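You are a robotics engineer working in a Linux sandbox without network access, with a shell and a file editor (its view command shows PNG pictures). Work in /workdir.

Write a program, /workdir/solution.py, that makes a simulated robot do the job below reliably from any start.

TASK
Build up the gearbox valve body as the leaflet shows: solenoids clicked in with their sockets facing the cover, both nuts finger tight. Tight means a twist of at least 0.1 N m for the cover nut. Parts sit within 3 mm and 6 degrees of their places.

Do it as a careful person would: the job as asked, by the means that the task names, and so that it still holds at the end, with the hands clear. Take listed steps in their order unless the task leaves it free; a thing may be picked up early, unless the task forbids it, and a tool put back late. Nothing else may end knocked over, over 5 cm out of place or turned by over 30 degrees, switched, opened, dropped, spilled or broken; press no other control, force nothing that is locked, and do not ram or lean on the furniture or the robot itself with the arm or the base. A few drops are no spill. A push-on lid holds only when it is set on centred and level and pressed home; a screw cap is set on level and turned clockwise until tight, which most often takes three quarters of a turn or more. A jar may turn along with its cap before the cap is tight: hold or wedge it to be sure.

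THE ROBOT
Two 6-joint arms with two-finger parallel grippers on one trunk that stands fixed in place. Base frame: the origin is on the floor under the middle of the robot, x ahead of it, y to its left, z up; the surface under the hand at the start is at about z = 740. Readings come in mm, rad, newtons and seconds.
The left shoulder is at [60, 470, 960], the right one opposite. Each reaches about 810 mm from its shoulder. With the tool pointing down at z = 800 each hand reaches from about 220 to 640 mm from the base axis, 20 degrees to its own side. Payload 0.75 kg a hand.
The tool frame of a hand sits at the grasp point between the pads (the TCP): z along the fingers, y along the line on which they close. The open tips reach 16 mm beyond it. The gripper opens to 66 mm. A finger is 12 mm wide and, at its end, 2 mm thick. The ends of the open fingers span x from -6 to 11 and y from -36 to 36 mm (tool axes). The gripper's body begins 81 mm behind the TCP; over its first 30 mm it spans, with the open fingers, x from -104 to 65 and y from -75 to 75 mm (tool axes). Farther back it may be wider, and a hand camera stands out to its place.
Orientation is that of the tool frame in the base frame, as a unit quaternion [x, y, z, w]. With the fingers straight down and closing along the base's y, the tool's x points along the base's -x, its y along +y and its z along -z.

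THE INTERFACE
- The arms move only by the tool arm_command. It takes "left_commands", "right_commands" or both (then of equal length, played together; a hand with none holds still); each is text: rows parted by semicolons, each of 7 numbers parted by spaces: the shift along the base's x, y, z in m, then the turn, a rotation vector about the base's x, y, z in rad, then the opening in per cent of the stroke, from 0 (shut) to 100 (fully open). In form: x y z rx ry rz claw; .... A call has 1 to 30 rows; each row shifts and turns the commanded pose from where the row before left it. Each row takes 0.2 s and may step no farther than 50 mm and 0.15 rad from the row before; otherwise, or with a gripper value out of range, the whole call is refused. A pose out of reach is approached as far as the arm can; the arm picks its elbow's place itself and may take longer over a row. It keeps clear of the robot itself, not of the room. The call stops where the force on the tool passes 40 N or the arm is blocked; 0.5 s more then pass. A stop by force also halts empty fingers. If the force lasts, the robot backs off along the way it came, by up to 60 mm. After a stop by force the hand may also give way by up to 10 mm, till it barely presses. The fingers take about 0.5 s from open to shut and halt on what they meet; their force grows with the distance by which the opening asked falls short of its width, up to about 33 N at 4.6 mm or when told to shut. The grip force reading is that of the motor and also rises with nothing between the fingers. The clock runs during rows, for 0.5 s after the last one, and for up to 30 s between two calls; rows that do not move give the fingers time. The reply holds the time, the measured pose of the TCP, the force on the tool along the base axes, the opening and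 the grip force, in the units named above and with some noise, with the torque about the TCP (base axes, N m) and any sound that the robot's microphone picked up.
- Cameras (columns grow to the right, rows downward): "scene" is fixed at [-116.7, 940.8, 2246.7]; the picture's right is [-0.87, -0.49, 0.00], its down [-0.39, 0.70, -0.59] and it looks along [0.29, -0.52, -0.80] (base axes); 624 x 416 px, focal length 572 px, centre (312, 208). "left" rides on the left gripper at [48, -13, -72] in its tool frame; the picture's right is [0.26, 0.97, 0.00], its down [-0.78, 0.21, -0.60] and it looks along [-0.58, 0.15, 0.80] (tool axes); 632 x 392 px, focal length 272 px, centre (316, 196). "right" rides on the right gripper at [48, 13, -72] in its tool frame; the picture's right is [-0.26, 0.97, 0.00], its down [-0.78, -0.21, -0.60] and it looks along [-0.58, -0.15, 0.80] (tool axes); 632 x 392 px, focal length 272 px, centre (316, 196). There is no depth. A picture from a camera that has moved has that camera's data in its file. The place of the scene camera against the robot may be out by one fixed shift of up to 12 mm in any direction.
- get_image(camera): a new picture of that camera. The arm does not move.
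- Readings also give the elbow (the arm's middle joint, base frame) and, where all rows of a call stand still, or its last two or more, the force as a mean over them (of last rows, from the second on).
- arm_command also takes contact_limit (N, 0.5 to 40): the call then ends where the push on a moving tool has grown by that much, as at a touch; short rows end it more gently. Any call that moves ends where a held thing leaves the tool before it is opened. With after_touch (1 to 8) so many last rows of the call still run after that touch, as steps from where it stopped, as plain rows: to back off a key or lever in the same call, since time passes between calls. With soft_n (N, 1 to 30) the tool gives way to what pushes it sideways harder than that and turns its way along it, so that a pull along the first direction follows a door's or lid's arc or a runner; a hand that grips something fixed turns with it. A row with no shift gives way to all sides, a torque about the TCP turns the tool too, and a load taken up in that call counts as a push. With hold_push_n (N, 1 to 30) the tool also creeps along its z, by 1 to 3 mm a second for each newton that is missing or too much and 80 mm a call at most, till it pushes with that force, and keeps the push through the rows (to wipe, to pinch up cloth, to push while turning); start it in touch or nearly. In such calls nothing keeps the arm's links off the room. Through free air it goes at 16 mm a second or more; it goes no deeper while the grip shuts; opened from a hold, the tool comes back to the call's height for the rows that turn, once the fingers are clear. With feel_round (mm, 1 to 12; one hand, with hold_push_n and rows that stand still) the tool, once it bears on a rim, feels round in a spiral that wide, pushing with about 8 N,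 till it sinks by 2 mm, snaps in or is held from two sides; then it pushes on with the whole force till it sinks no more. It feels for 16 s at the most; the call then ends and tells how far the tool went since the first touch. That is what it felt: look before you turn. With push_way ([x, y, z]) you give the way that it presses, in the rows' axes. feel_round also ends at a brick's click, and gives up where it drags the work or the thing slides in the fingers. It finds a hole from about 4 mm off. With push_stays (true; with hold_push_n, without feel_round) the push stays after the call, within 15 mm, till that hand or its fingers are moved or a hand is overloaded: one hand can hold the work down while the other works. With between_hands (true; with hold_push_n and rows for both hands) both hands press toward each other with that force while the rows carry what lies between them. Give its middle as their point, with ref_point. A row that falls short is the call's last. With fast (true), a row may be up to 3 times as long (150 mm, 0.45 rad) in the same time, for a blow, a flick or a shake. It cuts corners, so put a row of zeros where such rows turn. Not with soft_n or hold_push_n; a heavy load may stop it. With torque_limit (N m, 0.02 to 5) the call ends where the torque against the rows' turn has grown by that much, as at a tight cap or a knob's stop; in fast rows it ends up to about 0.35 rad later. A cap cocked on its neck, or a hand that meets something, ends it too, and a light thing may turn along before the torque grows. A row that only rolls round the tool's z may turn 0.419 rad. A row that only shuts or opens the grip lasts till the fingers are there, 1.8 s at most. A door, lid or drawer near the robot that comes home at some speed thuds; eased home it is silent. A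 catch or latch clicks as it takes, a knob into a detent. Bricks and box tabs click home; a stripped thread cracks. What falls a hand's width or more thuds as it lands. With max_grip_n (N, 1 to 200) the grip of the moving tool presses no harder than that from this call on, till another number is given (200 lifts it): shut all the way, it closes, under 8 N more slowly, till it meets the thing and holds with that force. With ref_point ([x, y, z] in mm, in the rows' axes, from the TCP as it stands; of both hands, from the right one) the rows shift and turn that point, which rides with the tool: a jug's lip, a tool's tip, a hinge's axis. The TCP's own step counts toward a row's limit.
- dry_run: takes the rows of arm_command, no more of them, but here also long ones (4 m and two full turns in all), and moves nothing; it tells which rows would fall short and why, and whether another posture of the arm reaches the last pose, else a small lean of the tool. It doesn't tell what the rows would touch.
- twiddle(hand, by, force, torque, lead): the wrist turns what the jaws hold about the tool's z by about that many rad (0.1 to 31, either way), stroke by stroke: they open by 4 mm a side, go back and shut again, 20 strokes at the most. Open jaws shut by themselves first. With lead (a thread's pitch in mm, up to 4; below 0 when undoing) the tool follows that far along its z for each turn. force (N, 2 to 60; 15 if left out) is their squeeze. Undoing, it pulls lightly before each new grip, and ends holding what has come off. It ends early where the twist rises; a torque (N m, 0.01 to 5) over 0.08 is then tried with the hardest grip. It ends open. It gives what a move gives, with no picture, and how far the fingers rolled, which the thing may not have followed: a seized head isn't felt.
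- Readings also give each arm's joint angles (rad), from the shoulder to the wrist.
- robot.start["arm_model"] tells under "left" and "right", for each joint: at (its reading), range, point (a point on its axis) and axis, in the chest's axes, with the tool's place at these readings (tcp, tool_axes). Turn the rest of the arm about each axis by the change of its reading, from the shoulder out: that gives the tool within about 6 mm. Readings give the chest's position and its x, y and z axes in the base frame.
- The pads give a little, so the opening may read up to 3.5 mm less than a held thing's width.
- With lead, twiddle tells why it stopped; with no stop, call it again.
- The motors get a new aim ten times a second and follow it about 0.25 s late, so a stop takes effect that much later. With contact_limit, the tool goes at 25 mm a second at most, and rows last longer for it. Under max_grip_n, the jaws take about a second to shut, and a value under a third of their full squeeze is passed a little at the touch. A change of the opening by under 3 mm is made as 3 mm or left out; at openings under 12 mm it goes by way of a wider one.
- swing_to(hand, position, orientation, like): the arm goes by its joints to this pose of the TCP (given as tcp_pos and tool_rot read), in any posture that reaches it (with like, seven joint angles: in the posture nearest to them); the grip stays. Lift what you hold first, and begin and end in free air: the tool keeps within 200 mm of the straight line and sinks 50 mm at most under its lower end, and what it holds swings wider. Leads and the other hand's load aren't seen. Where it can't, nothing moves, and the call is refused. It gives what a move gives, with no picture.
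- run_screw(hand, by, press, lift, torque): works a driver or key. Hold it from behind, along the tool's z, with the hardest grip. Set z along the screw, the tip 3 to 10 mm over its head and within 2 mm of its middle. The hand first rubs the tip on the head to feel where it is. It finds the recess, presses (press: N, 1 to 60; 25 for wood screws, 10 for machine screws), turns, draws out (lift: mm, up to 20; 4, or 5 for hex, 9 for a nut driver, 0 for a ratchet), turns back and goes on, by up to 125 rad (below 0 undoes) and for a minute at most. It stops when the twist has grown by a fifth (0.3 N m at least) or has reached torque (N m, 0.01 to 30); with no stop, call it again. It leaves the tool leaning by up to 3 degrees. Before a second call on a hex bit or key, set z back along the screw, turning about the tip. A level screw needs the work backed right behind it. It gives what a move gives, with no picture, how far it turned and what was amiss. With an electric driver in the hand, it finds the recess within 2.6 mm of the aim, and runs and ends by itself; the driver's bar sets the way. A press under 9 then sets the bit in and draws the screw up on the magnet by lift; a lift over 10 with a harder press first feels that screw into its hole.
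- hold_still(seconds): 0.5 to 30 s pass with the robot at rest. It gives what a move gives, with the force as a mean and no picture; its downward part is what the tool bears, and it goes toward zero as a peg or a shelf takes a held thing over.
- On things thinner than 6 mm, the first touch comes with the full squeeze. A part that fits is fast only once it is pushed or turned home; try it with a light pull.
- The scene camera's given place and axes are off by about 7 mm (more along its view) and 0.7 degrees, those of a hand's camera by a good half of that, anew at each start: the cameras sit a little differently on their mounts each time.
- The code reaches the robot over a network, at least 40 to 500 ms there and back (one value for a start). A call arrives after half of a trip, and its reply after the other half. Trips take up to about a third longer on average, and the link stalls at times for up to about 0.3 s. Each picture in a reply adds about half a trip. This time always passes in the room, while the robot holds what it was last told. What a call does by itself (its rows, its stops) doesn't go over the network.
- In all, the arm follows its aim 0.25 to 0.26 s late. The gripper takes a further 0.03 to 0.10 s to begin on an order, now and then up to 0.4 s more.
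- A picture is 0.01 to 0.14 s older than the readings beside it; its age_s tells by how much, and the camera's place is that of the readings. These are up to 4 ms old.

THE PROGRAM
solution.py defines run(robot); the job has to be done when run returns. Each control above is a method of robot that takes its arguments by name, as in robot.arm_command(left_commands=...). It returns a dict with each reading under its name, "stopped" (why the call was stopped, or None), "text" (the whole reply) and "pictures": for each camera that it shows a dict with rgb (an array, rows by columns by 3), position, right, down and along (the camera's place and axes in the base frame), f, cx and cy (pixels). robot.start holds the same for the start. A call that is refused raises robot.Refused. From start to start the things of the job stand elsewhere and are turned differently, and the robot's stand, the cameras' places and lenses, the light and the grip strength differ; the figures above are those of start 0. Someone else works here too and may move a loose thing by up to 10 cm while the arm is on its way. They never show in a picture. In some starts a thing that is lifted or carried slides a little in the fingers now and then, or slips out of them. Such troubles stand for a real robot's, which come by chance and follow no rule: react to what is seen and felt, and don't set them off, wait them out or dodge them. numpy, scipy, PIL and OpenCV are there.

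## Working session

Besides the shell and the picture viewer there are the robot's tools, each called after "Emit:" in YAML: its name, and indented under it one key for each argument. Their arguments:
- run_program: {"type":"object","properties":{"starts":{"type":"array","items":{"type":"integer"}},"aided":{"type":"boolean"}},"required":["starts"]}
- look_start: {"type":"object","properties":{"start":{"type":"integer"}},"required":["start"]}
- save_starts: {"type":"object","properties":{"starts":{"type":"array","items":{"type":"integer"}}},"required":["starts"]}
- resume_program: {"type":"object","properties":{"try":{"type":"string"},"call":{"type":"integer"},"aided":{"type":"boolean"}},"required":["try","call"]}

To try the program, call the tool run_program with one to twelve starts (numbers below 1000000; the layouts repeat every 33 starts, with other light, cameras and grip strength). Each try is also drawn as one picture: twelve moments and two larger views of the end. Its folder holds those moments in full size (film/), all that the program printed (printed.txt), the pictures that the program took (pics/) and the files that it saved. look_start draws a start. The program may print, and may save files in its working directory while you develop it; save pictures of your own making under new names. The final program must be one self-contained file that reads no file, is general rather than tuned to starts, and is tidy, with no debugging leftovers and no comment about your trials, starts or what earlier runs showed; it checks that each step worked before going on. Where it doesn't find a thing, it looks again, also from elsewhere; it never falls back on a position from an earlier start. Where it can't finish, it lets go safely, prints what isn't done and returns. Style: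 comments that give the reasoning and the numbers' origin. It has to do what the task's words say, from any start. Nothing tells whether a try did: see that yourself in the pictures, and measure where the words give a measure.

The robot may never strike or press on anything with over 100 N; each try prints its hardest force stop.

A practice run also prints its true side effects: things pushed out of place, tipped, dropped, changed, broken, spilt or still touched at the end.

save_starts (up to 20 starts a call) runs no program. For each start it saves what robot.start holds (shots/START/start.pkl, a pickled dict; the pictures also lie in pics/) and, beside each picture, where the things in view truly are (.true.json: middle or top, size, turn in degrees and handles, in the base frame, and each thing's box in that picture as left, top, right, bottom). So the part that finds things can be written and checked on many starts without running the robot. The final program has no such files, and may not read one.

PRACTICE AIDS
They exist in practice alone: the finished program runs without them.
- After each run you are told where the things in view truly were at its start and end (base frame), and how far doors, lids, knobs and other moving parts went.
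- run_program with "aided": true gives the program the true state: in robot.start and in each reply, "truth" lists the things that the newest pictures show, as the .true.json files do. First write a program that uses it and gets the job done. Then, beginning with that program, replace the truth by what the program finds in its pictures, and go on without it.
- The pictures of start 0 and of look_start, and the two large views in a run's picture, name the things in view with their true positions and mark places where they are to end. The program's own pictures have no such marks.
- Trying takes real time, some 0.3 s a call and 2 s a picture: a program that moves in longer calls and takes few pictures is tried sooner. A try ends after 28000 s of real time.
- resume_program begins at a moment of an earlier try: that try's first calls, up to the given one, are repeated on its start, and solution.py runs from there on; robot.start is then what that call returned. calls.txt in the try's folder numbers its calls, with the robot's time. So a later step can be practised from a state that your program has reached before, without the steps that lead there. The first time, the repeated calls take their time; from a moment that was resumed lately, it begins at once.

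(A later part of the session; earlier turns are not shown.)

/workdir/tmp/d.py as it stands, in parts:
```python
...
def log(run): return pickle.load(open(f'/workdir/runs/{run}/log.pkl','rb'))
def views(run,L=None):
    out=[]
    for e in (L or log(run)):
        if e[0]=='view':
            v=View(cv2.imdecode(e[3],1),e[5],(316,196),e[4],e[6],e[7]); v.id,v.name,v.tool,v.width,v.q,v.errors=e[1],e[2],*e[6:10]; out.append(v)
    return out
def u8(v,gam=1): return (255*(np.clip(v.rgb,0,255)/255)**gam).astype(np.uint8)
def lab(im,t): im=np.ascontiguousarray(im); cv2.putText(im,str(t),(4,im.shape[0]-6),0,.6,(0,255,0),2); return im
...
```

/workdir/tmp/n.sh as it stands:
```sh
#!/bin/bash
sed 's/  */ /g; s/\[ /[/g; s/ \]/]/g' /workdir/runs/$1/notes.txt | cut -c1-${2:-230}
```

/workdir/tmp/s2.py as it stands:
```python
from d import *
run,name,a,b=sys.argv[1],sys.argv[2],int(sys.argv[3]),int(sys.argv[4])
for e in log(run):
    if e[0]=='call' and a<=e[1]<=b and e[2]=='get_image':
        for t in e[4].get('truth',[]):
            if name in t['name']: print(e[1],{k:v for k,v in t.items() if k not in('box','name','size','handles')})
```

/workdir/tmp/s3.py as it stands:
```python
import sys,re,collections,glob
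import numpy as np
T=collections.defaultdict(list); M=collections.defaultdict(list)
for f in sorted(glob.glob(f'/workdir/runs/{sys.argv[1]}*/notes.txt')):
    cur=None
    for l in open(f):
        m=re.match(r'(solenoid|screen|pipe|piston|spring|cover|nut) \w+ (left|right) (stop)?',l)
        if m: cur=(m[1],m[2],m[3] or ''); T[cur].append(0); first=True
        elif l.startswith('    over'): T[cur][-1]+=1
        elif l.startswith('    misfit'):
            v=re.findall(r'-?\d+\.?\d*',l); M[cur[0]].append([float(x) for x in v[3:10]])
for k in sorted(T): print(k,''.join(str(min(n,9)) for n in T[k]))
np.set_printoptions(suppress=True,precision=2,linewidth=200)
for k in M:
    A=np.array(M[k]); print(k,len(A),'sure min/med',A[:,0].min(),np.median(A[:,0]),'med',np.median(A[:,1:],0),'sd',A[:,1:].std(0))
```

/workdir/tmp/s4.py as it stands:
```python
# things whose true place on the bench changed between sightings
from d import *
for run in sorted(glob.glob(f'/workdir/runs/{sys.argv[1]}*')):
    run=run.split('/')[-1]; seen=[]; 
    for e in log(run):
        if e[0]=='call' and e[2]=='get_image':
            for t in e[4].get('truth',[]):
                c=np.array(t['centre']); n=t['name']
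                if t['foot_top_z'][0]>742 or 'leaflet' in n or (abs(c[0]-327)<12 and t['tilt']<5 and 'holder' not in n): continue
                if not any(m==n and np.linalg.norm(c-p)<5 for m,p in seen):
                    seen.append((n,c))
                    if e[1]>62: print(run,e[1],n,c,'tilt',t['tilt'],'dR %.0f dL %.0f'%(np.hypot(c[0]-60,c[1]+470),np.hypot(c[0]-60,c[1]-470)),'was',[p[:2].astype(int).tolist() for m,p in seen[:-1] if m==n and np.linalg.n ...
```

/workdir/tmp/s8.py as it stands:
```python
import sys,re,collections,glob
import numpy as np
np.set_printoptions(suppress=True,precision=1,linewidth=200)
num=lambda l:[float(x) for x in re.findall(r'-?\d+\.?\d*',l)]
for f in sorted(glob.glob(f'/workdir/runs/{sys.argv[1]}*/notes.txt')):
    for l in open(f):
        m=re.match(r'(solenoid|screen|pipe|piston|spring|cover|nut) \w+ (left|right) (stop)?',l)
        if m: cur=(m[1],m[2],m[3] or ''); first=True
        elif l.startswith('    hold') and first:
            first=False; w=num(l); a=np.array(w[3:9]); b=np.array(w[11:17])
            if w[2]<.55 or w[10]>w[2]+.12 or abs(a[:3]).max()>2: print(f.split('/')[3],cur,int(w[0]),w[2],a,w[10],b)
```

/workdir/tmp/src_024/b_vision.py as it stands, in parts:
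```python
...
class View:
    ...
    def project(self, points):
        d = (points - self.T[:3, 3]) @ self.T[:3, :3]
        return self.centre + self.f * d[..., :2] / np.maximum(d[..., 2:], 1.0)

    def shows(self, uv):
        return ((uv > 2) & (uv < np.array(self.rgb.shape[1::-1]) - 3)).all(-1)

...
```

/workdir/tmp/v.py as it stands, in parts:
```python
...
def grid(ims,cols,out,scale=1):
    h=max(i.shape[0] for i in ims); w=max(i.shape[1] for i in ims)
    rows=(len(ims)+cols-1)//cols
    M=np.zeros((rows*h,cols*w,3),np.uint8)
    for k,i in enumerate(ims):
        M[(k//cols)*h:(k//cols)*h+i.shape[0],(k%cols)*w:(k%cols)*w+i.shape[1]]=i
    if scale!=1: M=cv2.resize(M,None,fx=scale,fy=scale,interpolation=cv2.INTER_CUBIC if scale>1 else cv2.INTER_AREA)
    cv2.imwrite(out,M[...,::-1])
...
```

Emit:
run_program:
  starts: [1,4,6,10,13,16,17,19,22,23,25,27]
  aided: true

```text
start 1: the program ran to its end; ended at 1435 s after 824 calls; force stops 0; side effects: none; picture: runs/025_start1/film.png
truly, at the start (base frame, mm): accumulator piston middle [514.0, -132.0, 752.0], turned -68.0 degrees; coil spring middle [385.0, -164.0, 762.0], turned -61.0 degrees; accumulator piston middle [620.0, -99.0, 752.0], turned -56.0 degrees; coil spring middle [410.0, -208.0, 762.0], turned -61.0 degrees; accumulator piston middle [571.0, -254.0, 752.0], turned -73.0 degrees; coil spring middle [360.0, -120.0, 762.0], turned -61.0 degrees; oil screen middle [309.0, -132.0, 766.0], turned -61.0 degrees; oil screen middle [329.0, -167.0, 766.0], turned -61.0 degrees; feed pipe middle [362.0, -225.0, 772.0], turned -61.0 degrees; accumulator cover middle [636.0, 365.0, 755.0], turned -77.0 degrees; shift solenoid middle [412.0, 407.0, 781.0], turned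 -53.0 degrees; shift solenoid middle [442.0, 367.0, 781.0], turned -53.0 degrees; shift solenoid middle [472.0, 327.0, 781.0], turned -53.0 degrees; shift solenoid middle [361.0, 369.0, 781.0], turned -53.0 degrees; shift solenoid middle [391.0, 329.0, 781.0], turned -53.0 degrees; shift solenoid middle [421.0, 289.0, 781.0], turned -53.0 degrees
truly, at the end (base frame, mm): oil screen middle [493.0, 0.0, 788.0], turned -30.0 degrees; oil screen middle [493.0, -35.0, 788.0], turned -16.0 degrees; feed pipe middle [443.0, -18.0, 794.0], turned -90.0 degrees; accumulator cover middle [457.0, 115.0, 807.0], turned -90.0 degrees; shift solenoid middle [537.0, 185.0, 803.0], turned -90.0 degrees; shift solenoid middle [537.0, 17.0, 803.0], turned -91.0 degrees; shift solenoid middle [537.0, 59.0, 803.0], turned -90.0 degrees; shift solenoid middle [537.0, -25.0, 803.0], turned -90.0 degrees; shift solenoid middle [537.0, 143.0, 803.0], turned -90.0 degrees; shift solenoid middle [537.0, 101.0, 803.0], turned -90.0 degrees; cover nut middle [458.0, 193.0, 826.0], turned -8.0 degrees; cover nut middle [458.0, 37.0, 826.0], turned -21.0 degrees; solenoid holder middle [419.0, 351.0, 755.0], turned -54.0 degrees; spring holder middle [362.0, -178.0, 749.0], turned -61.0 degrees

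start 4: the program ran to its end; ended at 1795 s after 1194 calls; force stops 0; side effects: none; picture: runs/025_start4/film.png
truly, at the start (base frame, mm): accumulator piston middle [568.0, -94.0, 752.0], turned -61.0 degrees; coil spring middle [405.0, -158.0, 762.0], turned -113.0 degrees; accumulator piston middle [511.0, -208.0, 752.0], turned -98.0 degrees; coil spring middle [385.0, -204.0, 762.0], turned -113.0 degrees; accumulator piston middle [634.0, -309.0, 752.0], turned -73.0 degrees; coil spring middle [424.0, -112.0, 762.0], turned -113.0 degrees; oil screen middle [384.0, -78.0, 766.0], turned -113.0 degrees; oil screen middle [368.0, -115.0, 766.0], turned -113.0 degrees; feed pipe middle [342.0, -177.0, 772.0], turned -113.0 degrees; accumulator cover middle [647.0, 368.0, 755.0], turned -69.0 degrees; shift solenoid middle [473.0, 425.0, 781.0], turned -90.0 degrees; shift solenoid middle [473.0, 375.0, 781.0], turned -90.0 degrees; shift solenoid middle [473.0, 325.0, 781.0], turned -90.0 degrees; shift solenoid middle [409.0, 424.0, 781.0], turned -90.0 degrees; shift solenoid middle [409.0, 374.0, 781.0], turned -90.0 degrees; shift solenoid middle [409.0, 324.0, 781.0], turned -90.0 degrees
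truly, at the end (base frame, mm): accumulator piston middle [458.0, 115.0, 788.0], turned -30.0 degrees; accumulator piston middle [458.0, 155.0, 788.0], turned -60.0 degrees; accumulator piston middle [384.0, 51.0, 755.0], turned -49.0 degrees; coil spring middle [424.0, -112.0, 762.0], turned -113.0 degrees; oil screen middle [493.0, -35.0, 788.0], turned -87.0 degrees; feed pipe middle [443.0, -18.0, 794.0], turned -90.0 degrees; accumulator cover middle [647.0, 368.0, 755.0], turned -69.0 degrees; shift solenoid middle [537.0, 17.0, 803.0], turned -90.0 degrees; shift solenoid middle [537.0, 185.0, 803.0], turned -90.0 degrees; shift solenoid middle [537.0, 59.0, 803.0], turned -90.0 degrees; shift solenoid middle [537.0, -25.0, 803.0], turned -90.0 degrees; shift solenoid middle [537.0, 143.0, 803.0], turned -90.0 degrees; shift solenoid middle [537.0, 101.0, 803.0], turned -90.0 degrees; solenoid holder middle [445.0, 375.0, 755.0], turned -89.0 degrees
ught to its place")
<run_path>.Trouble: the grey piston could not be brought to its place

start 6: the program ran to its end; ended at 1487 s after 891 calls; force stops 0; side effects: none; picture: runs/025_start6/film.png
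truly, at the start (base frame, mm): accumulator piston middle [560.0, -111.0, 752.0], turned -118.0 degrees; coil spring middle [387.0, -187.0, 762.0], turned -86.0 degrees; accumulator piston middle [634.0, -118.0, 752.0], turned -125.0 degrees; coil spring middle [391.0, -236.0, 762.0], turned -86.0 degrees; accumulator piston middle [523.0, -323.0, 752.0], turned -88.0 degrees; coil spring middle [383.0, -137.0, 762.0], turned -86.0 degrees; oil screen middle [332.0, -125.0, 766.0], turned -86.0 degrees; oil screen middle [335.0, -165.0, 766.0], turned -86.0 degrees; feed pipe middle [340.0, -232.0, 772.0], turned -86.0 degrees; accumulator cover middle [548.0, 426.0, 755.0], turned -100.0 degrees; shift solenoid middle [397.0, 416.0, 781.0], turned -83.0 degrees; shift solenoid middle [403.0, 366.0, 781.0], turned -83.0 degrees; shift solenoid middle [410.0, 317.0, 781.0], turned -83.0 degrees; shift solenoid middle [334.0, 408.0, 781.0], turned -83.0 degrees; shift solenoid middle [340.0, 358.0, 781.0], turned -83.0 degrees; shift solenoid middle [346.0, 309.0, 781.0], turned -83.0 degrees
truly, at the end (base frame, mm): oil screen middle [493.0, 0.0, 788.0], turned -65.0 degrees; oil screen middle [493.0, -35.0, 788.0], turned -27.0 degrees; feed pipe middle [443.0, -18.0, 794.0], turned -90.0 degrees; accumulator cover middle [458.0, 115.0, 807.0], turned 90.0 degrees; shift solenoid middle [537.0, 17.0, 803.0], turned -90.0 degrees; shift solenoid middle [537.0, 185.0, 803.0], turned -90.0 degrees; shift solenoid middle [537.0, 59.0, 803.0], turned -90.0 degrees; shift solenoid middle [537.0, -25.0, 803.0], turned -89.0 degrees; shift solenoid middle [537.0, 143.0, 803.0], turned -90.0 degrees; shift solenoid middle [537.0, 101.0, 803.0], turned -90.0 degrees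; cover nut middle [458.0, 37.0, 826.0], turned -22.0 degrees; cover nut middle [458.0, 193.0, 826.0], turned -4.0 degrees; solenoid holder middle [376.0, 363.0, 755.0], turned -83.0 degrees; spring holder middle [360.0, -190.0, 749.0], turned -86.0 degrees

start 10: the program ran to its end; ended at 1613 s after 967 calls; force stops 0; side effects: none; picture: runs/025_start10/film.png
truly, at the start (base frame, mm): accumulator piston middle [558.0, -140.0, 752.0], turned -55.0 degrees; coil spring middle [420.0, -241.0, 762.0], turned -96.0 degrees; accumulator piston middle [615.0, -86.0, 752.0], turned -64.0 degrees; coil spring middle [414.0, -291.0, 762.0], turned -96.0 degrees; accumulator piston middle [676.0, -293.0, 752.0], turned -78.0 degrees; coil spring middle [425.0, -192.0, 762.0], turned -96.0 degrees; oil screen middle [377.0, -171.0, 766.0], turned -96.0 degrees; oil screen middle [373.0, -211.0, 766.0], turned -96.0 degrees; feed pipe middle [365.0, -278.0, 772.0], turned -96.0 degrees; accumulator cover middle [593.0, 395.0, 755.0], turned -122.0 degrees; shift solenoid middle [435.0, 441.0, 781.0], turned -83.0 degrees; shift solenoid middle [441.0, 391.0, 781.0], turned -83.0 degrees; shift solenoid middle [447.0, 342.0, 781.0], turned -83.0 degrees; shift solenoid middle [371.0, 433.0, 781.0], turned -83.0 degrees; shift solenoid middle [377.0, 383.0, 781.0], turned -83.0 degrees; shift solenoid middle [384.0, 334.0, 781.0], turned -83.0 degrees
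truly, at the end (base frame, mm): oil screen middle [493.0, 0.0, 788.0], turned -152.0 degrees; oil screen middle [493.0, -35.0, 788.0], turned -32.0 degrees; feed pipe middle [443.0, -18.0, 794.0], turned -90.0 degrees; accumulator cover middle [458.0, 115.0, 807.0], turned 90.0 degrees; shift solenoid middle [537.0, 185.0, 803.0], turned -90.0 degrees; shift solenoid middle [537.0, 17.0, 803.0], turned -90.0 degrees; shift solenoid middle [537.0, 59.0, 803.0], turned -90.0 degrees; shift solenoid middle [537.0, -25.0, 803.0], turned -90.0 degrees; shift solenoid middle [537.0, 143.0, 803.0], turned -90.0 degrees; shift solenoid middle [537.0, 101.0, 803.0], turned -90.0 degrees; cover nut middle [458.0, 37.0, 826.0], turned -17.0 degrees; solenoid holder middle [413.0, 388.0, 755.0], turned -83.0 degrees; spring holder middle [392.0, -241.0, 749.0], turned -97.0 degrees

start 13: the program ran to its end; ended at 1325 s after 791 calls; force stops 0; side effects: none; picture: runs/025_start13/film.png
truly, at the start (base frame, mm): accumulator piston middle [565.0, -151.0, 752.0], turned -107.0 degrees; coil spring middle [386.0, -176.0, 762.0], turned -56.0 degrees; accumulator piston middle [694.0, -146.0, 752.0], turned -129.0 degrees; coil spring middle [415.0, -217.0, 762.0], turned -56.0 degrees; accumulator piston middle [610.0, -314.0, 752.0], turned -96.0 degrees; coil spring middle [358.0, -134.0, 762.0], turned -56.0 degrees; oil screen middle [308.0, -150.0, 766.0], turned -56.0 degrees; oil screen middle [331.0, -183.0, 766.0], turned -56.0 degrees; feed pipe middle [369.0, -238.0, 772.0], turned -56.0 degrees; accumulator cover middle [677.0, 269.0, 755.0], turned -68.0 degrees; shift solenoid middle [455.0, 459.0, 781.0], turned -57.0 degrees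; shift solenoid middle [482.0, 417.0, 781.0], turned -57.0 degrees; shift solenoid middle [510.0, 375.0, 781.0], turned -57.0 degrees; shift solenoid middle [401.0, 424.0, 781.0], turned -57.0 degrees; shift solenoid middle [429.0, 382.0, 781.0], turned -57.0 degrees; shift solenoid middle [456.0, 340.0, 781.0], turned -57.0 degrees
truly, at the end (base frame, mm): oil screen middle [493.0, -35.0, 788.0], turned -10.0 degrees; oil screen middle [493.0, 0.0, 788.0], turned 4.0 degrees; feed pipe middle [443.0, -18.0, 794.0], turned -90.0 degrees; accumulator cover middle [457.0, 115.0, 807.0], turned -90.0 degrees; shift solenoid middle [537.0, 185.0, 803.0], turned -90.0 degrees; shift solenoid middle [537.0, 17.0, 803.0], turned -90.0 degrees; shift solenoid middle [537.0, 59.0, 803.0], turned -89.0 degrees; shift solenoid middle [537.0, -25.0, 803.0], turned -90.0 degrees; shift solenoid middle [537.0, 143.0, 803.0], turned -90.0 degrees; shift solenoid middle [537.0, 101.0, 803.0], turned -90.0 degrees; cover nut middle [458.0, 37.0, 826.0], turned -83.0 degrees; solenoid holder middle [457.0, 403.0, 755.0], turned -57.0 degrees; spring holder middle [365.0, -189.0, 749.0], turned -54.0 degrees

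start 16: the program ran to its end; ended at 1449 s after 960 calls; force stops 0; side effects: none; picture: runs/025_start16/film.png
truly, at the start (base frame, mm): accumulator piston middle [528.0, -164.0, 752.0], turned -107.0 degrees; coil spring middle [380.0, -211.0, 762.0], turned -70.0 degrees; accumulator piston middle [473.0, -254.0, 752.0], turned -105.0 degrees; coil spring middle [398.0, -258.0, 762.0], turned -70.0 degrees; accumulator piston middle [553.0, -233.0, 752.0], turned -71.0 degrees; coil spring middle [363.0, -164.0, 762.0], turned -70.0 degrees; oil screen middle [311.0, -168.0, 766.0], turned -70.0 degrees; oil screen middle [325.0, -205.0, 766.0], turned -70.0 degrees; feed pipe middle [348.0, -268.0, 772.0], turned -70.0 degrees; accumulator cover middle [633.0, 260.0, 755.0], turned -97.0 degrees; shift solenoid middle [385.0, 392.0, 781.0], turned -90.0 degrees; shift solenoid middle [385.0, 342.0, 781.0], turned -90.0 degrees; shift solenoid middle [385.0, 292.0, 781.0], turned -90.0 degrees; shift solenoid middle [321.0, 392.0, 781.0], turned -90.0 degrees; shift solenoid middle [321.0, 342.0, 781.0], turned -90.0 degrees; shift solenoid middle [321.0, 292.0, 781.0], turned -90.0 degrees
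truly, at the end (base frame, mm): oil screen middle [493.0, 0.0, 788.0], turned -124.0 degrees; oil screen middle [493.0, -36.0, 788.0], turned -8.0 degrees; feed pipe middle [443.0, -18.0, 794.0], turned -90.0 degrees; accumulator cover middle [457.0, 115.0, 807.0], turned -90.0 degrees; shift solenoid middle [537.0, 185.0, 803.0], turned -90.0 degrees; shift solenoid middle [537.0, 17.0, 803.0], turned -90.0 degrees; shift solenoid middle [537.0, 59.0, 803.0], turned -90.0 degrees; shift solenoid middle [537.0, -25.0, 803.0], turned -90.0 degrees; shift solenoid middle [537.0, 143.0, 803.0], turned -90.0 degrees; shift solenoid middle [537.0, 101.0, 803.0], turned -90.0 degrees; cover nut middle [458.0, 37.0, 826.0], turned -88.0 degrees; cover nut middle [458.0, 193.0, 826.0], turned -6.0 degrees; solenoid holder middle [357.0, 342.0, 755.0], turned -90.0 degrees; spring holder middle [357.0, -221.0, 749.0], turned -71.0 degrees

start 17: the program ran to its end; ended at 1413 s after 871 calls; force stops 0; side effects: none; picture: runs/025_start17/film.png
truly, at the start (base frame, mm): accumulator piston middle [458.0, -164.0, 752.0], turned -113.0 degrees; coil spring middle [362.0, -216.0, 762.0], turned -92.0 degrees; accumulator piston middle [582.0, -219.0, 752.0], turned -113.0 degrees; coil spring middle [360.0, -266.0, 762.0], turned -92.0 degrees; accumulator piston middle [524.0, -279.0, 752.0], turned -122.0 degrees; coil spring middle [365.0, -166.0, 762.0], turned -92.0 degrees; oil screen middle [315.0, -149.0, 766.0], turned -92.0 degrees; oil screen middle [314.0, -189.0, 766.0], turned -92.0 degrees; feed pipe middle [311.0, -256.0, 772.0], turned -92.0 degrees; accumulator cover middle [593.0, 325.0, 755.0], turned -113.0 degrees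; shift solenoid middle [453.0, 447.0, 781.0], turned -85.0 degrees; shift solenoid middle [457.0, 397.0, 781.0], turned -85.0 degrees; shift solenoid middle [461.0, 347.0, 781.0], turned -85.0 degrees; shift solenoid middle [389.0, 442.0, 781.0], turned -85.0 degrees; shift solenoid middle [393.0, 392.0, 781.0], turned -85.0 degrees; shift solenoid middle [397.0, 342.0, 781.0], turned -85.0 degrees
truly, at the end (base frame, mm): oil screen middle [493.0, 0.0, 788.0], turned -33.0 degrees; oil screen middle [493.0, -34.0, 788.0], turned -18.0 degrees; feed pipe middle [443.0, -18.0, 794.0], turned -90.0 degrees; accumulator cover middle [458.0, 116.0, 807.0], turned 90.0 degrees; shift solenoid middle [537.0, 185.0, 803.0], turned -90.0 degrees; shift solenoid middle [537.0, 17.0, 803.0], turned -90.0 degrees; shift solenoid middle [537.0, 59.0, 803.0], turned -90.0 degrees; shift solenoid middle [537.0, -25.0, 803.0], turned -89.0 degrees; shift solenoid middle [537.0, 143.0, 803.0], turned -90.0 degrees; shift solenoid middle [537.0, 101.0, 803.0], turned -90.0 degrees; cover nut middle [458.0, 37.0, 826.0], turned -83.0 degrees; cover nut middle [458.0, 193.0, 826.0], turned -22.0 degrees; solenoid holder middle [429.0, 395.0, 755.0], turned -85.0 degrees; spring holder middle [334.0, -217.0, 749.0], turned -93.0 degrees

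start 19: the program ran to its end; ended at 1497 s after 856 calls; force stops 0; side effects: none; picture: runs/025_start19/film.png
truly, at the start (base frame, mm): accumulator piston middle [602.0, -217.0, 752.0], turned -113.0 degrees; coil spring middle [468.0, -286.0, 762.0], turned -72.0 degrees; accumulator piston middle [586.0, -296.0, 752.0], turned -121.0 degrees; coil spring middle [484.0, -334.0, 762.0], turned -72.0 degrees; accumulator piston middle [562.0, -371.0, 752.0], turned -112.0 degrees; coil spring middle [453.0, -239.0, 762.0], turned -72.0 degrees; oil screen middle [400.0, -240.0, 766.0], turned -72.0 degrees; oil screen middle [413.0, -278.0, 766.0], turned -72.0 degrees; feed pipe middle [434.0, -342.0, 772.0], turned -72.0 degrees; accumulator cover middle [613.0, 314.0, 755.0], turned -57.0 degrees; shift solenoid middle [429.0, 286.0, 781.0], turned -98.0 degrees; shift solenoid middle [422.0, 236.0, 781.0], turned -98.0 degrees; shift solenoid middle [415.0, 187.0, 781.0], turned -98.0 degrees; shift solenoid middle [366.0, 295.0, 781.0], turned -98.0 degrees; shift solenoid middle [358.0, 245.0, 781.0], turned -98.0 degrees; shift solenoid middle [351.0, 196.0, 781.0], turned -98.0 degrees
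truly, at the end (base frame, mm): oil screen middle [493.0, -100.0, 788.0], turned -60.0 degrees; oil screen middle [493.0, -135.0, 788.0], turned -87.0 degrees; feed pipe middle [443.0, -118.0, 794.0], turned -90.0 degrees; accumulator cover middle [458.0, 15.0, 807.0], turned -90.0 degrees; shift solenoid middle [537.0, -83.0, 803.0], turned -89.0 degrees; shift solenoid middle [537.0, 85.0, 803.0], turned -90.0 degrees; shift solenoid middle [537.0, -41.0, 803.0], turned -90.0 degrees; shift solenoid middle [537.0, -125.0, 803.0], turned -89.0 degrees; shift solenoid middle [537.0, 43.0, 803.0], turned -90.0 degrees; shift solenoid middle [537.0, 1.0, 803.0], turned -90.0 degrees; cover nut middle [458.0, -63.0, 826.0], turned 5.0 degrees; cover nut middle [458.0, 93.0, 826.0], turned -22.0 degrees; solenoid holder middle [392.0, 242.0, 755.0], turned -98.0 degrees; spring holder middle [441.0, -295.0, 749.0], turned -71.0 degrees

start 22: the program ran to its end; ended at 1710 s after 915 calls; force stops 0; side effects: none; picture: runs/025_start22/film.png
truly, at the start (base frame, mm): accumulator piston middle [607.0, -102.0, 752.0], turned -89.0 degrees; coil spring middle [490.0, -261.0, 762.0], turned -95.0 degrees; accumulator piston middle [502.0, -136.0, 752.0], turned -110.0 degrees; coil spring middle [486.0, -311.0, 762.0], turned -95.0 degrees; accumulator piston middle [581.0, -302.0, 752.0], turned -123.0 degrees; coil spring middle [494.0, -211.0, 762.0], turned -95.0 degrees; oil screen middle [446.0, -192.0, 766.0], turned -95.0 degrees; oil screen middle [442.0, -232.0, 766.0], turned -95.0 degrees; feed pipe middle [436.0, -299.0, 772.0], turned -95.0 degrees; accumulator cover middle [579.0, 412.0, 755.0], turned -56.0 degrees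; shift solenoid middle [411.0, 428.0, 781.0], turned -73.0 degrees; shift solenoid middle [425.0, 380.0, 781.0], turned -73.0 degrees; shift solenoid middle [440.0, 332.0, 781.0], turned -73.0 degrees; shift solenoid middle [349.0, 409.0, 781.0], turned -73.0 degrees; shift solenoid middle [364.0, 361.0, 781.0], turned -73.0 degrees; shift solenoid middle [379.0, 313.0, 781.0], turned -73.0 degrees
truly, at the end (base frame, mm): oil screen middle [493.0, 0.0, 788.0], turned -32.0 degrees; oil screen middle [493.0, -35.0, 788.0], turned -121.0 degrees; feed pipe middle [443.0, -18.0, 794.0], turned -89.0 degrees; accumulator cover middle [457.0, 115.0, 807.0], turned -90.0 degrees; shift solenoid middle [537.0, 185.0, 803.0], turned -90.0 degrees; shift solenoid middle [537.0, 17.0, 803.0], turned -90.0 degrees; shift solenoid middle [537.0, 59.0, 803.0], turned -90.0 degrees; shift solenoid middle [537.0, -25.0, 803.0], turned -90.0 degrees; shift solenoid middle [537.0, 143.0, 803.0], turned -90.0 degrees; shift solenoid middle [537.0, 101.0, 803.0], turned -90.0 degrees; cover nut middle [458.0, 37.0, 826.0], turned -84.0 degrees; cover nut middle [458.0, 193.0, 826.0], turned -26.0 degrees; solenoid holder middle [398.0, 372.0, 755.0], turned -73.0 degrees; spring holder middle [464.0, -260.0, 749.0], turned -95.0 degrees

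start 23: the program ran to its end; ended at 1360 s after 781 calls; force stops 0; side effects: none; picture: runs/025_start23/film.png
truly, at the start (base frame, mm): accumulator piston middle [486.0, -244.0, 752.0], turned -95.0 degrees; coil spring middle [385.0, -267.0, 762.0], turned -107.0 degrees; accumulator piston middle [690.0, -263.0, 752.0], turned -115.0 degrees; coil spring middle [370.0, -315.0, 762.0], turned -107.0 degrees; accumulator piston middle [554.0, -312.0, 752.0], turned -56.0 degrees; coil spring middle [400.0, -220.0, 762.0], turned -107.0 degrees; oil screen middle [357.0, -190.0, 766.0], turned -107.0 degrees; oil screen middle [345.0, -229.0, 766.0], turned -107.0 degrees; feed pipe middle [325.0, -293.0, 772.0], turned -107.0 degrees; accumulator cover middle [619.0, 236.0, 755.0], turned -98.0 degrees; shift solenoid middle [426.0, 320.0, 781.0], turned -56.0 degrees; shift solenoid middle [454.0, 279.0, 781.0], turned -56.0 degrees; shift solenoid middle [482.0, 238.0, 781.0], turned -56.0 degrees; shift solenoid middle [373.0, 284.0, 781.0], turned -56.0 degrees; shift solenoid middle [401.0, 243.0, 781.0], turned -56.0 degrees; shift solenoid middle [429.0, 202.0, 781.0], turned -56.0 degrees
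truly, at the end (base frame, mm): oil screen middle [493.0, -135.0, 788.0], turned -137.0 degrees; accumulator cover middle [459.0, 15.0, 807.0], turned -90.0 degrees; shift solenoid middle [537.0, -83.0, 803.0], turned -90.0 degrees; shift solenoid middle [537.0, 85.0, 803.0], turned -90.0 degrees; shift solenoid middle [537.0, -41.0, 803.0], turned -90.0 degrees; shift solenoid middle [537.0, -125.0, 803.0], turned -90.0 degrees; shift solenoid middle [537.0, 1.0, 803.0], turned -90.0 degrees; shift solenoid middle [537.0, 43.0, 803.0], turned -90.0 degrees; cover nut middle [458.0, -63.0, 826.0], turned -113.0 degrees; cover nut middle [458.0, 93.0, 826.0], turned -82.0 degrees; solenoid holder middle [429.0, 265.0, 755.0], turned -55.0 degrees; spring holder middle [359.0, -261.0, 749.0], turned -107.0 degrees

start 25: the program ran to its end; ended at 1412 s after 945 calls; force stops 0; side effects: none; picture: runs/025_start25/film.png
truly, at the start (base frame, mm): accumulator piston middle [593.0, -140.0, 752.0], turned -98.0 degrees; coil spring middle [469.0, -180.0, 762.0], turned -103.0 degrees; accumulator piston middle [692.0, -167.0, 752.0], turned -75.0 degrees; coil spring middle [458.0, -229.0, 762.0], turned -103.0 degrees; accumulator piston middle [663.0, -300.0, 752.0], turned -106.0 degrees; coil spring middle [480.0, -131.0, 762.0], turned -103.0 degrees; oil screen middle [434.0, -106.0, 766.0], turned -103.0 degrees; oil screen middle [425.0, -145.0, 766.0], turned -103.0 degrees; feed pipe middle [411.0, -210.0, 772.0], turned -103.0 degrees; accumulator cover middle [559.0, 389.0, 755.0], turned -111.0 degrees; shift solenoid middle [421.0, 417.0, 781.0], turned -82.0 degrees; shift solenoid middle [428.0, 367.0, 781.0], turned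 -82.0 degrees; shift solenoid middle [435.0, 318.0, 781.0], turned -82.0 degrees; shift solenoid middle [358.0, 408.0, 781.0], turned -82.0 degrees; shift solenoid middle [364.0, 358.0, 781.0], turned -82.0 degrees; shift solenoid middle [371.0, 309.0, 781.0], turned -82.0 degrees
truly, at the end (base frame, mm): oil screen middle [493.0, 0.0, 788.0], turned -59.0 degrees; oil screen middle [493.0, -35.0, 788.0], turned -71.0 degrees; feed pipe middle [443.0, -18.0, 794.0], turned -90.0 degrees; accumulator cover middle [458.0, 115.0, 807.0], turned 90.0 degrees; shift solenoid middle [537.0, 185.0, 803.0], turned -90.0 degrees; shift solenoid middle [537.0, 17.0, 803.0], turned -90.0 degrees; shift solenoid middle [537.0, 59.0, 803.0], turned -90.0 degrees; shift solenoid middle [537.0, -25.0, 803.0], turned -90.0 degrees; shift solenoid middle [537.0, 143.0, 803.0], turned -90.0 degrees; shift solenoid middle [537.0, 101.0, 803.0], turned -90.0 degrees; cover nut middle [458.0, 37.0, 826.0], turned -81.0 degrees; solenoid holder middle [399.0, 364.0, 755.0], turned -82.0 degrees; spring holder middle [444.0, -175.0, 749.0], turned -102.0 degrees

start 27: the program ran to its end; ended at 289 s after 171 calls; force stops 0; side effects: none; picture: runs/025_start27/film.png
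truly, at the start (base frame, mm): accumulator piston middle [626.0, -183.0, 752.0], turned -71.0 degrees; coil spring middle [408.0, -295.0, 762.0], turned -102.0 degrees; accumulator piston middle [525.0, -287.0, 752.0], turned -89.0 degrees; coil spring middle [398.0, -344.0, 762.0], turned -102.0 degrees; accumulator piston middle [588.0, -360.0, 752.0], turned -62.0 degrees; coil spring middle [418.0, -246.0, 762.0], turned -102.0 degrees; oil screen middle [372.0, -221.0, 766.0], turned -102.0 degrees; oil screen middle [364.0, -260.0, 766.0], turned -102.0 degrees; feed pipe middle [351.0, -326.0, 772.0], turned -102.0 degrees; accumulator cover middle [654.0, 295.0, 755.0], turned -68.0 degrees; shift solenoid middle [437.0, 311.0, 781.0], turned -88.0 degrees; shift solenoid middle [439.0, 261.0, 781.0], turned -88.0 degrees; shift solenoid middle [440.0, 211.0, 781.0], turned -88.0 degrees; shift solenoid middle [373.0, 309.0, 781.0], turned -88.0 degrees; shift solenoid middle [375.0, 259.0, 781.0], turned -88.0 degrees; shift solenoid middle [376.0, 209.0, 781.0], turned -88.0 degrees
truly, at the end (base frame, mm): accumulator piston middle [626.0, -183.0, 752.0], turned -71.0 degrees; coil spring middle [408.0, -295.0, 762.0], turned -102.0 degrees; accumulator piston middle [525.0, -287.0, 752.0], turned -89.0 degrees; coil spring middle [398.0, -344.0, 762.0], turned -102.0 degrees; accumulator piston middle [588.0, -360.0, 752.0], turned -62.0 degrees; coil spring middle [418.0, -246.0, 762.0], turned -102.0 degrees; oil screen middle [372.0, -221.0, 766.0], turned -102.0 degrees; oil screen middle [364.0, -260.0, 766.0], turned -102.0 degrees; feed pipe middle [351.0, -326.0, 772.0], turned -102.0 degrees; accumulator cover middle [654.0, 295.0,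 755.0], turned -68.0 degrees; shift solenoid middle [437.0, 311.0, 781.0], turned -88.0 degrees; cover nut middle [701.0, -236.0, 746.0], turned -71.0 degrees; cover nut middle [727.0, -301.0, 746.0], turned -110.0 degrees; valve body leaflet middle [852.0, 72.0, 873.0], turned -87.0 degrees; solenoid holder middle [411.0, 260.0, 755.0], turned -88.0 degrees; spring holder middle [384.0, -290.0, 749.0], turned -102.0 degrees
 the part and its place")
<run_path>.Trouble: no grip reaches both the part and its place
```

```bash
cd /workdir/tmp; python3 s3.py 025; for s in 1 4 6 10 13 16 17 19 22 23 25 27; do echo "== $s: $(./n.sh 025_start$s 200 | grep 'tight?' | sed 's/tight?//; s/\[[^,]*,[^,]*,/[/' | tr '\n' ';')"; ./n.sh 025_start$s 170 | grep -i 'astray\|^ #\|Trouble:' | grep -v "snap\|torque grew" | cut -c1-130| uniq -c | head -6; done; python3 s4.py 025
```

```text
('cover', 'left', '') 1111111111
('cover', 'left', 'stop') 000
('nut', 'left', '') 112111111111111211
('nut', 'right', '') 11
('nut', 'right', 'stop') 00000000000000000000
('pipe', 'right', '') 11111111111
('piston', 'left', '') 1111101110111121011110811
('piston', 'right', '') 11413111112
('piston', 'right', 'stop') 00000000000000000000000000
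('screen', 'left', '') 112
('screen', 'right', '') 3411111116126114112
('solenoid', 'left', '') 111111111112111111211111111111111111121111321211121111212111121
('solenoid', 'left', 'stop') 2112221121212111122
('solenoid', 'right', '') 3410
('spring', 'left', '') 111111111111111111111111
('spring', 'right', '') 111111
('spring', 'right', 'stop') 0000000000000000000000
solenoid 66 sure min/med 0.39 0.78 med [-0.33 -0.12  0.17  0.02  0.18  0.04] sd [0.3  0.26 0.88 0.24 0.35 0.48]
screen 22 sure min/med 0.81 0.87 med [-0.11  0.04 -0.61  0.04 -0.08  0.04] sd [0.26 0.3  0.5  0.12 0.18 0.08]
pipe 12 sure min/med 0.83 0.885 med [ 0.62 -0.03  0.41 -0.21  0.1  -0.09] sd [0.41 0.11 2.18 0.14 0.28 0.26]
piston 64 sure min/med 0.81 0.955 med [-0.08  0.21  2.21  0.04 -0.02  0.  ] sd [0.22 0.45 2.77 0.2  0.21 0.12]
spring 32 sure min/med 0.49 0.76 med [ 0.14 -0.28  0.54  0.12  0.33 -0.06] sd [0.31 0.53 1.08 0.28 0.25 0.21]
cover 10 sure min/med 0.64 0.735 med [ 0.59  0.34  0.29  0.15 -0.21  0.08] sd [0.38 0.34 0.19 0.18 0.13 0.11]
nut 20 sure min/med 0.9 0.98 med [-0.01  0.07 -0.41 -0.04  0.05  7.53] sd [ 0.17  0.24  0.52  0.1   0.11 12.22]
== 1:   -1.3 [ 0.19] 13.2 12.2;  -1.28 [ 0.22] 13.2 12.4;
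      1 ASTRAY the piston is no longer where it was
== 4: 
      1  #386 t=563.6 arm_command stopped in row 8 (left hand): the held thing left the tool; the commanded pose is now the measured one [
      1 ASTRAY the piston slipped out of the fingers
      8 ASTRAY no grey piston was found
      1 <run_path>.Trouble: the grey piston could not be brought to its place
== 6:   -1.21 [ 0.2] 12.6 12.2;  -1.26 [ 0.25] 13.0 12.3;
      1 ASTRAY the piston is no longer where it was
== 10:   -1.36 [ 0.16] 12.6 11.9;  1.75 [ -0.01] 0.0 14.0;  1.74 [ 0.06] 11.9 13.7;  1.77 [ 0.19] 12.6 13.7;  -1.28 [ 0.22] 13.0 12.2;
      1  #460 t=669.4 arm_command stopped in row 5 (right hand): the held thing left the tool; the commanded pose is now the measured one 
      1 ASTRAY the piston slipped out of the fingers
      1  #555 t=837.8 arm_command stopped in row 15 (left hand): the held thing left the tool; the commanded pose is now the measured one 
      1 ASTRAY the piston slipped out of the fingers
      1  #844 t=1364.7 arm_command stopped in row 4 (left hand): the held thing left the tool; the commanded pose is now the measured one 
      1  #854 t=1380.6 arm_command stopped in row 1 (left hand): the held thing left the tool; the commanded pose is now the measured one 
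== 13:   -1.2 [ 0.3] 12.6 12.2;  -1.32 [ 0.2] 12.9 12.2;
== 16:   -1.33 [ 0.26] 13.0 12.2;  -1.44 [ 0.26] 13.0 12.2;
      1 ASTRAY the piston is no longer where it was
== 17:   -1.59 [ 0.31] 12.6 11.9;  -1.26 [ 0.27] 12.6 11.9;
      1 ASTRAY the piston is no longer where it was
== 19:   -1.4 [ 0.31] 12.6 12.2;  1.33 [ 0.28] 12.4 12.0;
== 22:   -1.48 [ 0.26] 12.7 12.2;  -1.22 [ 0.37] 12.9 12.2;
      1 ASTRAY the piston is no longer where it was
== 23:   -1.31 [ 0.24] 12.8 12.2;  1.43 [ 0.21] 12.6 12.2;
== 25:   -1.28 [ 0.28] 12.7 12.2;  0.9 [ 0.06] 12.3 12.2;  1.19 [ 0.12] 12.2 12.2;  0.77 [ 0.09] 12.7 12.2;  -0.34 [ 0.31] 12.9 12.2;
      1  #876 t=1293.9 arm_command stopped in row 16 (left hand): the held thing left the tool; the commanded pose is now the measured one
      1  #894 t=1323.4 arm_command stopped in row 27 (left hand): the held thing left the tool; the commanded pose is now the measured one
== 27: 
      1  #96 t=156.0 arm_command stopped in row 3 (right hand): the held thing left the tool; the commanded pose is now the measured one [
      1 ASTRAY the solenoid slipped out of the fingers
      1 <run_path>.Trouble: no grip reaches both the part and its place
025_start1 337 accumulator piston [538. -87. 752.] tilt 0 dR 613 dL 734 was [[514, -132], [620, -99]]
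025_start10 560 accumulator piston [312. 128. 752.] tilt 0 dR 649 dL 425 was []
025_start13 573 accumulator cover [608. 276. 755.] tilt 0 dR 926 dL 581 was [[677, 269]]
025_start16 752 accumulator cover [603. 319. 755.] tilt 0 dR 958 dL 564 was [[633, 260]]
025_start17 362 accumulator piston [ 573. -305.  752.] tilt 0 dR 539 dL 929 was [[582, -219], [524, -279]]
025_start22 423 accumulator piston [273.  -1. 752.] tilt 0 dR 515 dL 517 was []
025_start23 574 accumulator cover [575. 260. 755.] tilt 0 dR 893 dL 556 was [[619, 236]]
025_start4 391 accumulator piston [384.  51. 755.] tilt 90 dR 614 dL 530 was []
025_start6 475 accumulator piston [627. -63. 752.] tilt 0 dR 698 dL 778 was [[560, -111], [634, -118]]
```

```bash
cd /workdir/tmp; python3 s8.py 025 | cut -c5-130; ./n.sh 025_start27 150 | grep -v '^ body\|^survey' | tail -n +3| grep -v "slide\|press" | head -40
```

```text
start1 ('spring', 'right', 'stop') 508 0.66 [-0.3 -0.1  0.2  0.1 -0.3  0. ] 0.8 [-1.1 -0.2  2.   0.  -0.1  0.1]
start1 ('nut', 'right', 'stop') 649 0.33 [-1.4 -0.  -0.9  0.   0.1  0. ] 0.77 [-4.5 -0.5 -0.9 -0.  -3.2  0.4]
start10 ('solenoid', 'left', 'stop') 83 0.53 [ 1.4 -0.6  1.5 -0.  -0.2 -1.1] 0.71 [ 0.9 -0.2  3.1 -0.1 -0.4 -3.7]
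start10 ('solenoid', 'left', '') 252 0.63 [ 0.8 -0.3  1.7  0.   0.2 -0.4] 0.77 [ 0.2 -0.1  3.4  0.   0.3 -0.6]
start10 ('solenoid', 'left', '') 278 0.28 [ 0.4  0.4 -0.1 -0.1 -0.8  0. ] 0.77 [ 0.4 -0.1 11.1  0.  -0.4  1.3]
start10 ('pipe', 'right', '') 387 0.52 [ 0.8  0.3  0.3  0.7  0.5 -0.9] 0.86 [ 3.7  0.1  0.7  0.1 -0.4 -0.2]
start13 ('solenoid', 'left', '') 185 0.69 [ 0.4 -0.1  1.3  0.   0.7 -0.1] 0.82 [ 0.2  0.   2.  -0.  -0.2  0.1]
start13 ('screen', 'right', '') 238 0.49 [ 0.2  0.  -0.  -0.1  0.1  0.6] 0.58 [ 0.2 -0.  -0.1 -0.1  0.1  1.4]
start13 ('spring', 'left', '') 519 0.65 [ 0.3  0.1  0.6  0.  -0.8  0. ] 0.84 [ 0.8  0.1  0.6  0.  -2.5  0.2]
start16 ('solenoid', 'left', '') 102 0.53 [ 0.7  0.   0.2 -0.1  1.7  0. ] 0.8 [-0.1  0.1  1.1  0.   5.1 -0.2]
start17 ('spring', 'left', '') 609 0.52 [-1.7 -0.2 -0.4  0.  -0.   0.1] 0.7 [-3.5  0.1  1.1  0.   0.7 -0. ]
start19 ('spring', 'right', '') 621 0.68 [ 0.2  0.1  0.6  0.  -0.2 -0.2] 0.83 [-1.   0.   2.4 -0.  -1.3  0.3]
start22 ('piston', 'left', '') 454 0.7 [-1.8 -0.2 -0.7  0.   0.7 -0.1] 0.9 [-2.4 -0.1 -0.4  0.   3.  -0.3]
start23 ('nut', 'right', 'stop') 694 0.98 [-2.3  0.1 -0.6 -0.   0.   0. ] 1.0 [-2.9 -0.   0.3 -0.  -0.3  0.1]
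start25 ('solenoid', 'left', 'stop') 156 0.61 [ 0.8 -0.2  1.5 -0.1  0.5 -0.5] 0.78 [ 0.5  0.1  2.6 -0.2 -2.  -3.7]
start25 ('solenoid', 'left', '') 299 0.65 [ 1.2 -0.1  2.3  0.   0.2  0.1] 0.69 [ 1.1  0.1  3.   0.1 -0.9 -0. ]
start6 ('screen', 'left', '') 325 0.52 [-0.1  0.2 -0.1  0.   0.  -0.1] 0.48 [-0.5  0.2  0.7 -0.   0.5 -0. ]
solenoid orange left stop [49.9 21.] [0. 45. 0. 0.] 8.72 0.0 0.0 call 60
 pick 62 61 0.82 0.82 [-0.24 -1.14 -0.86 0.04 0.24 0.68]
 at [-0.57 0.87 -1.2 0.04 0.05 0.01]
 width 26.7 [-0.65 0.27 -1.18 -0.05 0.05 0.22]
 hold 74 134 0.77 [0.68 0.04 0.76 0.13 -0.84 -0.37] 132 0.77 [0.67 0.03 0.87 0.05 -0.86 -0.46]
 over 0 [-0.14 0.49 0.35 0.02 0.13 0.15] 578.28
 inside [-0.76 -0.17 -7.1 -0.19 0.15 0.23] [-2.7 2.8 1.5]
 hold 80 115 0.66 [-0.05 0.03 0.09 0.17 -0.1 0.05] 114 0.66 [-0.06 0.04 0.11 0.17 -0.09 0.04]
 foot [-0.73 -0.44 -7.14] -7.1
 down [-0.52 -0.41 0.98 -0.14 0.23 -0.07] [0.5 -0.5 0.4]
solenoid orange right [49.9 -105.] [15. 35. 0. 0.] 5.91 0.0 0.0 call 86
 pick 89 87 0.79 0.79 [-0.53 0.97 -1.25 0.01 0.09 -0.9]
 at [-0.15 0.95 -0.51 -0.12 0.22 0.04]
 width 26.5 [0.93 0.57 -0.4 0.01 0.02 -0.28]
 #96 t=156.0 arm_command stopped in row 3 (right hand): the held thing left the tool; the commanded pose is now the measured one ['stopped in row 3 (r
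ASTRAY the solenoid slipped out of the fingers
Traceback (most recent call last):
 File "solution.py", line 1490, in run
 try: _run(_Rec(robot))
 ~~~~^^^^^^^^^^^^^
 File "solution.py", line 1458, in run
 job.fit(seat)
 ~~~~~~~^^^^^^
 File "solution.py", line 1422, in fit
 carry = plan(bench, self.arms, [part for part in parts if part.stops] or parts, seat)
 File "solution.py", line 1031, in plan
 raise Trouble("no grip reaches both the part and its place")
<run_path>.Trouble: no grip reaches both the part and its place

cpu 49.44
```

```bash
cd /workdir/tmp; f(){ ./n.sh $1 130 | grep -v '^ body\|^survey' | grep -B$3 -A$4 "#$2 " | cut -c1-110; echo; }; f 025_start4 386 5 0; f 025_start10 460 5 0;  f 025_start10 555 5 0; python3 s2.py 025_start4 piston 376 392 | cut -c1-100 | grep -v "788.0\|634.0"; python3 s2.py 025_start10 piston 450 470 | cut -c1-100| grep -v "788.0\|676.0"; python3 s2.py 025_start10 piston 540 565 | cut -c1-100| grep -v "788.0"; python3 s2.py 025_start27 solenoid 84 104 | cut -c1-100 | grep -v "781.0"; python3 - <<'E'
from d import *
for run,n in (('025_start4',386),('025_start10',460),('025_start10',555),('025_start27',96),('024_start21',446)):
    for e in log(run):
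        if e[0]=='call' and n-2<=e[1]<=n and e[2]=='arm_command':
            s='left' if 'left_commands' in e[3] else 'right'; r=e[4]; print(run,e[1],r['t'],r[s+'_tcp_pos'],r[s+'_opening'],r[s+'_wrist_force'],len(e[3][s+'_commands'].split(';')),r['text'].split('\n')[-1][:60] if 'sound' in r['text'] or 'thud' in r['text'] else '')
E
```

```text
 set down [-0.27 2.23 0.46 0.3 -0.01 0.17]
piston grey left [-34.2 75.1] [0. 0. 0. 0.] 1.78 -120.0 -45.0 call 377
 pick 380 83 0.89 0.89 [0.26 3.71 0.16 0.03 0.03 -0.03]
 at [0.55 0.16 0.48 -0.29 -0.36 -0.01]
 width 28.8 [0.97 -0.82 0.31 -0.44 -0.41 0.08]
 #386 t=563.6 arm_command stopped in row 8 (left hand): the held thing left the tool; the commanded pose is no

 misfit 452 64 0.96 0.96 [-0.24 0.1 0.49 0.04 -0.14 -0.01] 0.63
piston grey right stop [-165. -40.] [0. 15. 0. 0.] 0.56 30.0 60.0 call 452
 pick 455 89 0.92 0.92 [0.07 0.34 -1.69 0.02 -0.03 0.04]
 at [-0.66 -0.19 -0.71 -0.32 0.38 0.14]
 width 28.8 [-0.2 -0.25 -0.94 -0.27 0.15 0.29]
 #460 t=669.4 arm_command stopped in row 5 (right hand): the held thing left the tool; the commanded pose is n

 set down [0.76 2.2 1.16 0.46 -0.09 -0.08]
piston grey left [-34.2 -4.9] [0. 0. 0. 0.] 1.78 -135.0 -45.0 call 544
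 pick 547 91 0.96 0.96 [3.87 2.89 0.76 -0. 0. -0.14]
 at [0.79 -0.94 1.13 -0.23 -0.17 -0.02]
 width 28.8 [1.19 -1.46 1.33 -0.27 -0.28 -0.02]
 #555 t=837.8 arm_command stopped in row 15 (left hand): the held thing left the tool; the commanded pose is n

380 {'centre': [568.0, -94.0, 752.0], 'yaw': -61.0, 'tilt': 0, 'foot_top_z': [740.0, 764.0]}
380 {'centre': [511.0, -208.0, 752.0], 'yaw': -98.0, 'tilt': 0, 'foot_top_z': [740.0, 764.0]}
380 {'centre': [327.0, 3.0, 752.0], 'yaw': -28.0, 'tilt': 0, 'foot_top_z': [740.0, 764.0]}
391 {'centre': [568.0, -94.0, 752.0], 'yaw': -61.0, 'tilt': 0, 'foot_top_z': [740.0, 764.0]}
391 {'centre': [511.0, -208.0, 752.0], 'yaw': -98.0, 'tilt': 0, 'foot_top_z': [740.0, 764.0]}
391 {'centre': [384.0, 51.0, 755.0], 'yaw': -49.0, 'tilt': 90, 'foot_top_z': [734.0, 776.0]}
452 {'centre': [558.0, -140.0, 752.0], 'yaw': -55.0, 'tilt': 0, 'foot_top_z': [740.0, 764.0]}
452 {'centre': [615.0, -86.0, 752.0], 'yaw': -64.0, 'tilt': 0, 'foot_top_z': [740.0, 764.0]}
455 {'centre': [558.0, -140.0, 752.0], 'yaw': -55.0, 'tilt': 0, 'foot_top_z': [740.0, 764.0]}
455 {'centre': [615.0, -86.0, 752.0], 'yaw': -64.0, 'tilt': 0, 'foot_top_z': [740.0, 764.0]}
463 {'centre': [556.0, -141.0, 752.0], 'yaw': -48.0, 'tilt': 0, 'foot_top_z': [740.0, 764.0]}
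463 {'centre': [615.0, -86.0, 752.0], 'yaw': -64.0, 'tilt': 0, 'foot_top_z': [740.0, 764.0]}
465 {'centre': [556.0, -141.0, 752.0], 'yaw': -48.0, 'tilt': 0, 'foot_top_z': [740.0, 764.0]}
465 {'centre': [615.0, -86.0, 752.0], 'yaw': -64.0, 'tilt': 0, 'foot_top_z': [740.0, 764.0]}
467 {'centre': [556.0, -141.0, 752.0], 'yaw': -48.0, 'tilt': 0, 'foot_top_z': [740.0, 764.0]}
467 {'centre': [615.0, -86.0, 752.0], 'yaw': -64.0, 'tilt': 0, 'foot_top_z': [740.0, 764.0]}
469 {'centre': [556.0, -141.0, 752.0], 'yaw': -48.0, 'tilt': 0, 'foot_top_z': [740.0, 764.0]}
469 {'centre': [615.0, -86.0, 752.0], 'yaw': -64.0, 'tilt': 0, 'foot_top_z': [740.0, 764.0]}
547 {'centre': [331.0, 123.0, 752.0], 'yaw': -19.0, 'tilt': 0, 'foot_top_z': [740.0, 764.0]}
560 {'centre': [312.0, 128.0, 752.0], 'yaw': -4.0, 'tilt': 0, 'foot_top_z': [740.0, 764.0]}
562 {'centre': [312.0, 128.0, 752.0], 'yaw': -4.0, 'tilt': 0, 'foot_top_z': [740.0, 764.0]}
564 {'centre': [312.0, 128.0, 752.0], 'yaw': -4.0, 'tilt': 0, 'foot_top_z': [740.0, 764.0]}
89 {'centre': [537.0, 1.0, 803.0], 'yaw': -91.0, 'tilt': 0, 'foot_top_z': [770.0, 836.0]}
101 {'centre': [537.0, 0.0, 803.0], 'yaw': -80.0, 'tilt': 0, 'foot_top_z': [770.0, 836.0]}
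103 {'centre': [537.0, 0.0, 803.0], 'yaw': -80.0, 'tilt': 0, 'foot_top_z': [770.0, 836.0]}
025_start4 384 559.6 [334.1, 7.4, 766.8] 28.8 [-2.9, 2.8, 1.3] 1 
025_start4 385 560.9 [334.6, 6.2, 777.7] 28.8 [1.4, -4.1, -2.4] 3 
025_start4 386 563.6 [337.6, 10.1, 877.3] 0.0 [0.5, -0.6, 0.0] 21 
025_start10 458 665.9 [560.7, -150.4, 767.9] 28.8 [2.5, 1.1, 4.0] 1 
025_start10 459 667.2 [559.4, -151.5, 775.2] 28.8 [5.7, 3.5, -2.2] 3 
025_start10 460 669.4 [559.1, -152.1, 850.9] 0.0 [2.5, 1.8, 0.9] 28 
025_start10 553 832.4 [333.3, 117.9, 770.1] 28.8 [0.7, -1.8, -0.7] 1 
025_start10 554 833.6 [333.8, 117.5, 780.6] 28.8 [1.2, -0.9, -3.3] 3 
025_start10 555 837.8 [446.2, 70.9, 885.6] 0.0 [1.8, -1.8, 0.9] 21 stopped in row 15 (left hand): the held thing left the tool;
025_start27 94 153.1 [542.2, -3.5, 850.6] 26.5 [1.0, 0.9, 0.2] 4 
025_start27 95 154.3 [540.8, -5.0, 850.9] 26.3 [3.2, 1.7, -7.1] 3 
025_start27 96 156.0 [541.7, -0.2, 871.5] 0.0 [-4.9, -4.4, 0.9] 3 
024_start21 444 719.7 [584.7, -227.5, 775.8] 28.3 [-0.3, -0.7, 0.2] 1 
024_start21 445 721.2 [587.4, -226.2, 789.5] 28.3 [6.6, 3.6, -3.2] 3 
024_start21 446 723.9 [589.3, -226.8, 885.8] 0.0 [3.3, 1.6, 1.2] 30 
```

```bash
cd /workdir/tmp; cat > s9.py <<'E'
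from d import *
ims=[]
for run,by,a,b in (('025_start4',80,386,440),('024_start21',80,446,500),('024_start7',-20,456,470)):
    L=log(run); V={v.id:v for v in views(run,L)}; n=0
    for e in L:
        if e[0]=='call' and a<=e[1]<=b and e[1] in V:
            for t in e[4].get('truth',[]):
                if t['tilt']>60 and n<5:
                    v=V[e[1]]; c=v.project(np.array(t['centre'])-[492.5,by,792]); z=4;h=125
                    if not v.shows(c) or c[1]>260: continue
                    n+=1; ims.append(lab(cv2.warpAffine(u8(v,.8),np.array([[z,0,h-z*c[0]],[0,z,h-z*c[1]]]),(2*h,2*h),flags=cv2.INTER_CUBIC),e[1]))
grid(ims,5,'o.png')
E
OMP_NUM_THREADS=1 python3 s9.py
```

```text
(no output)
```

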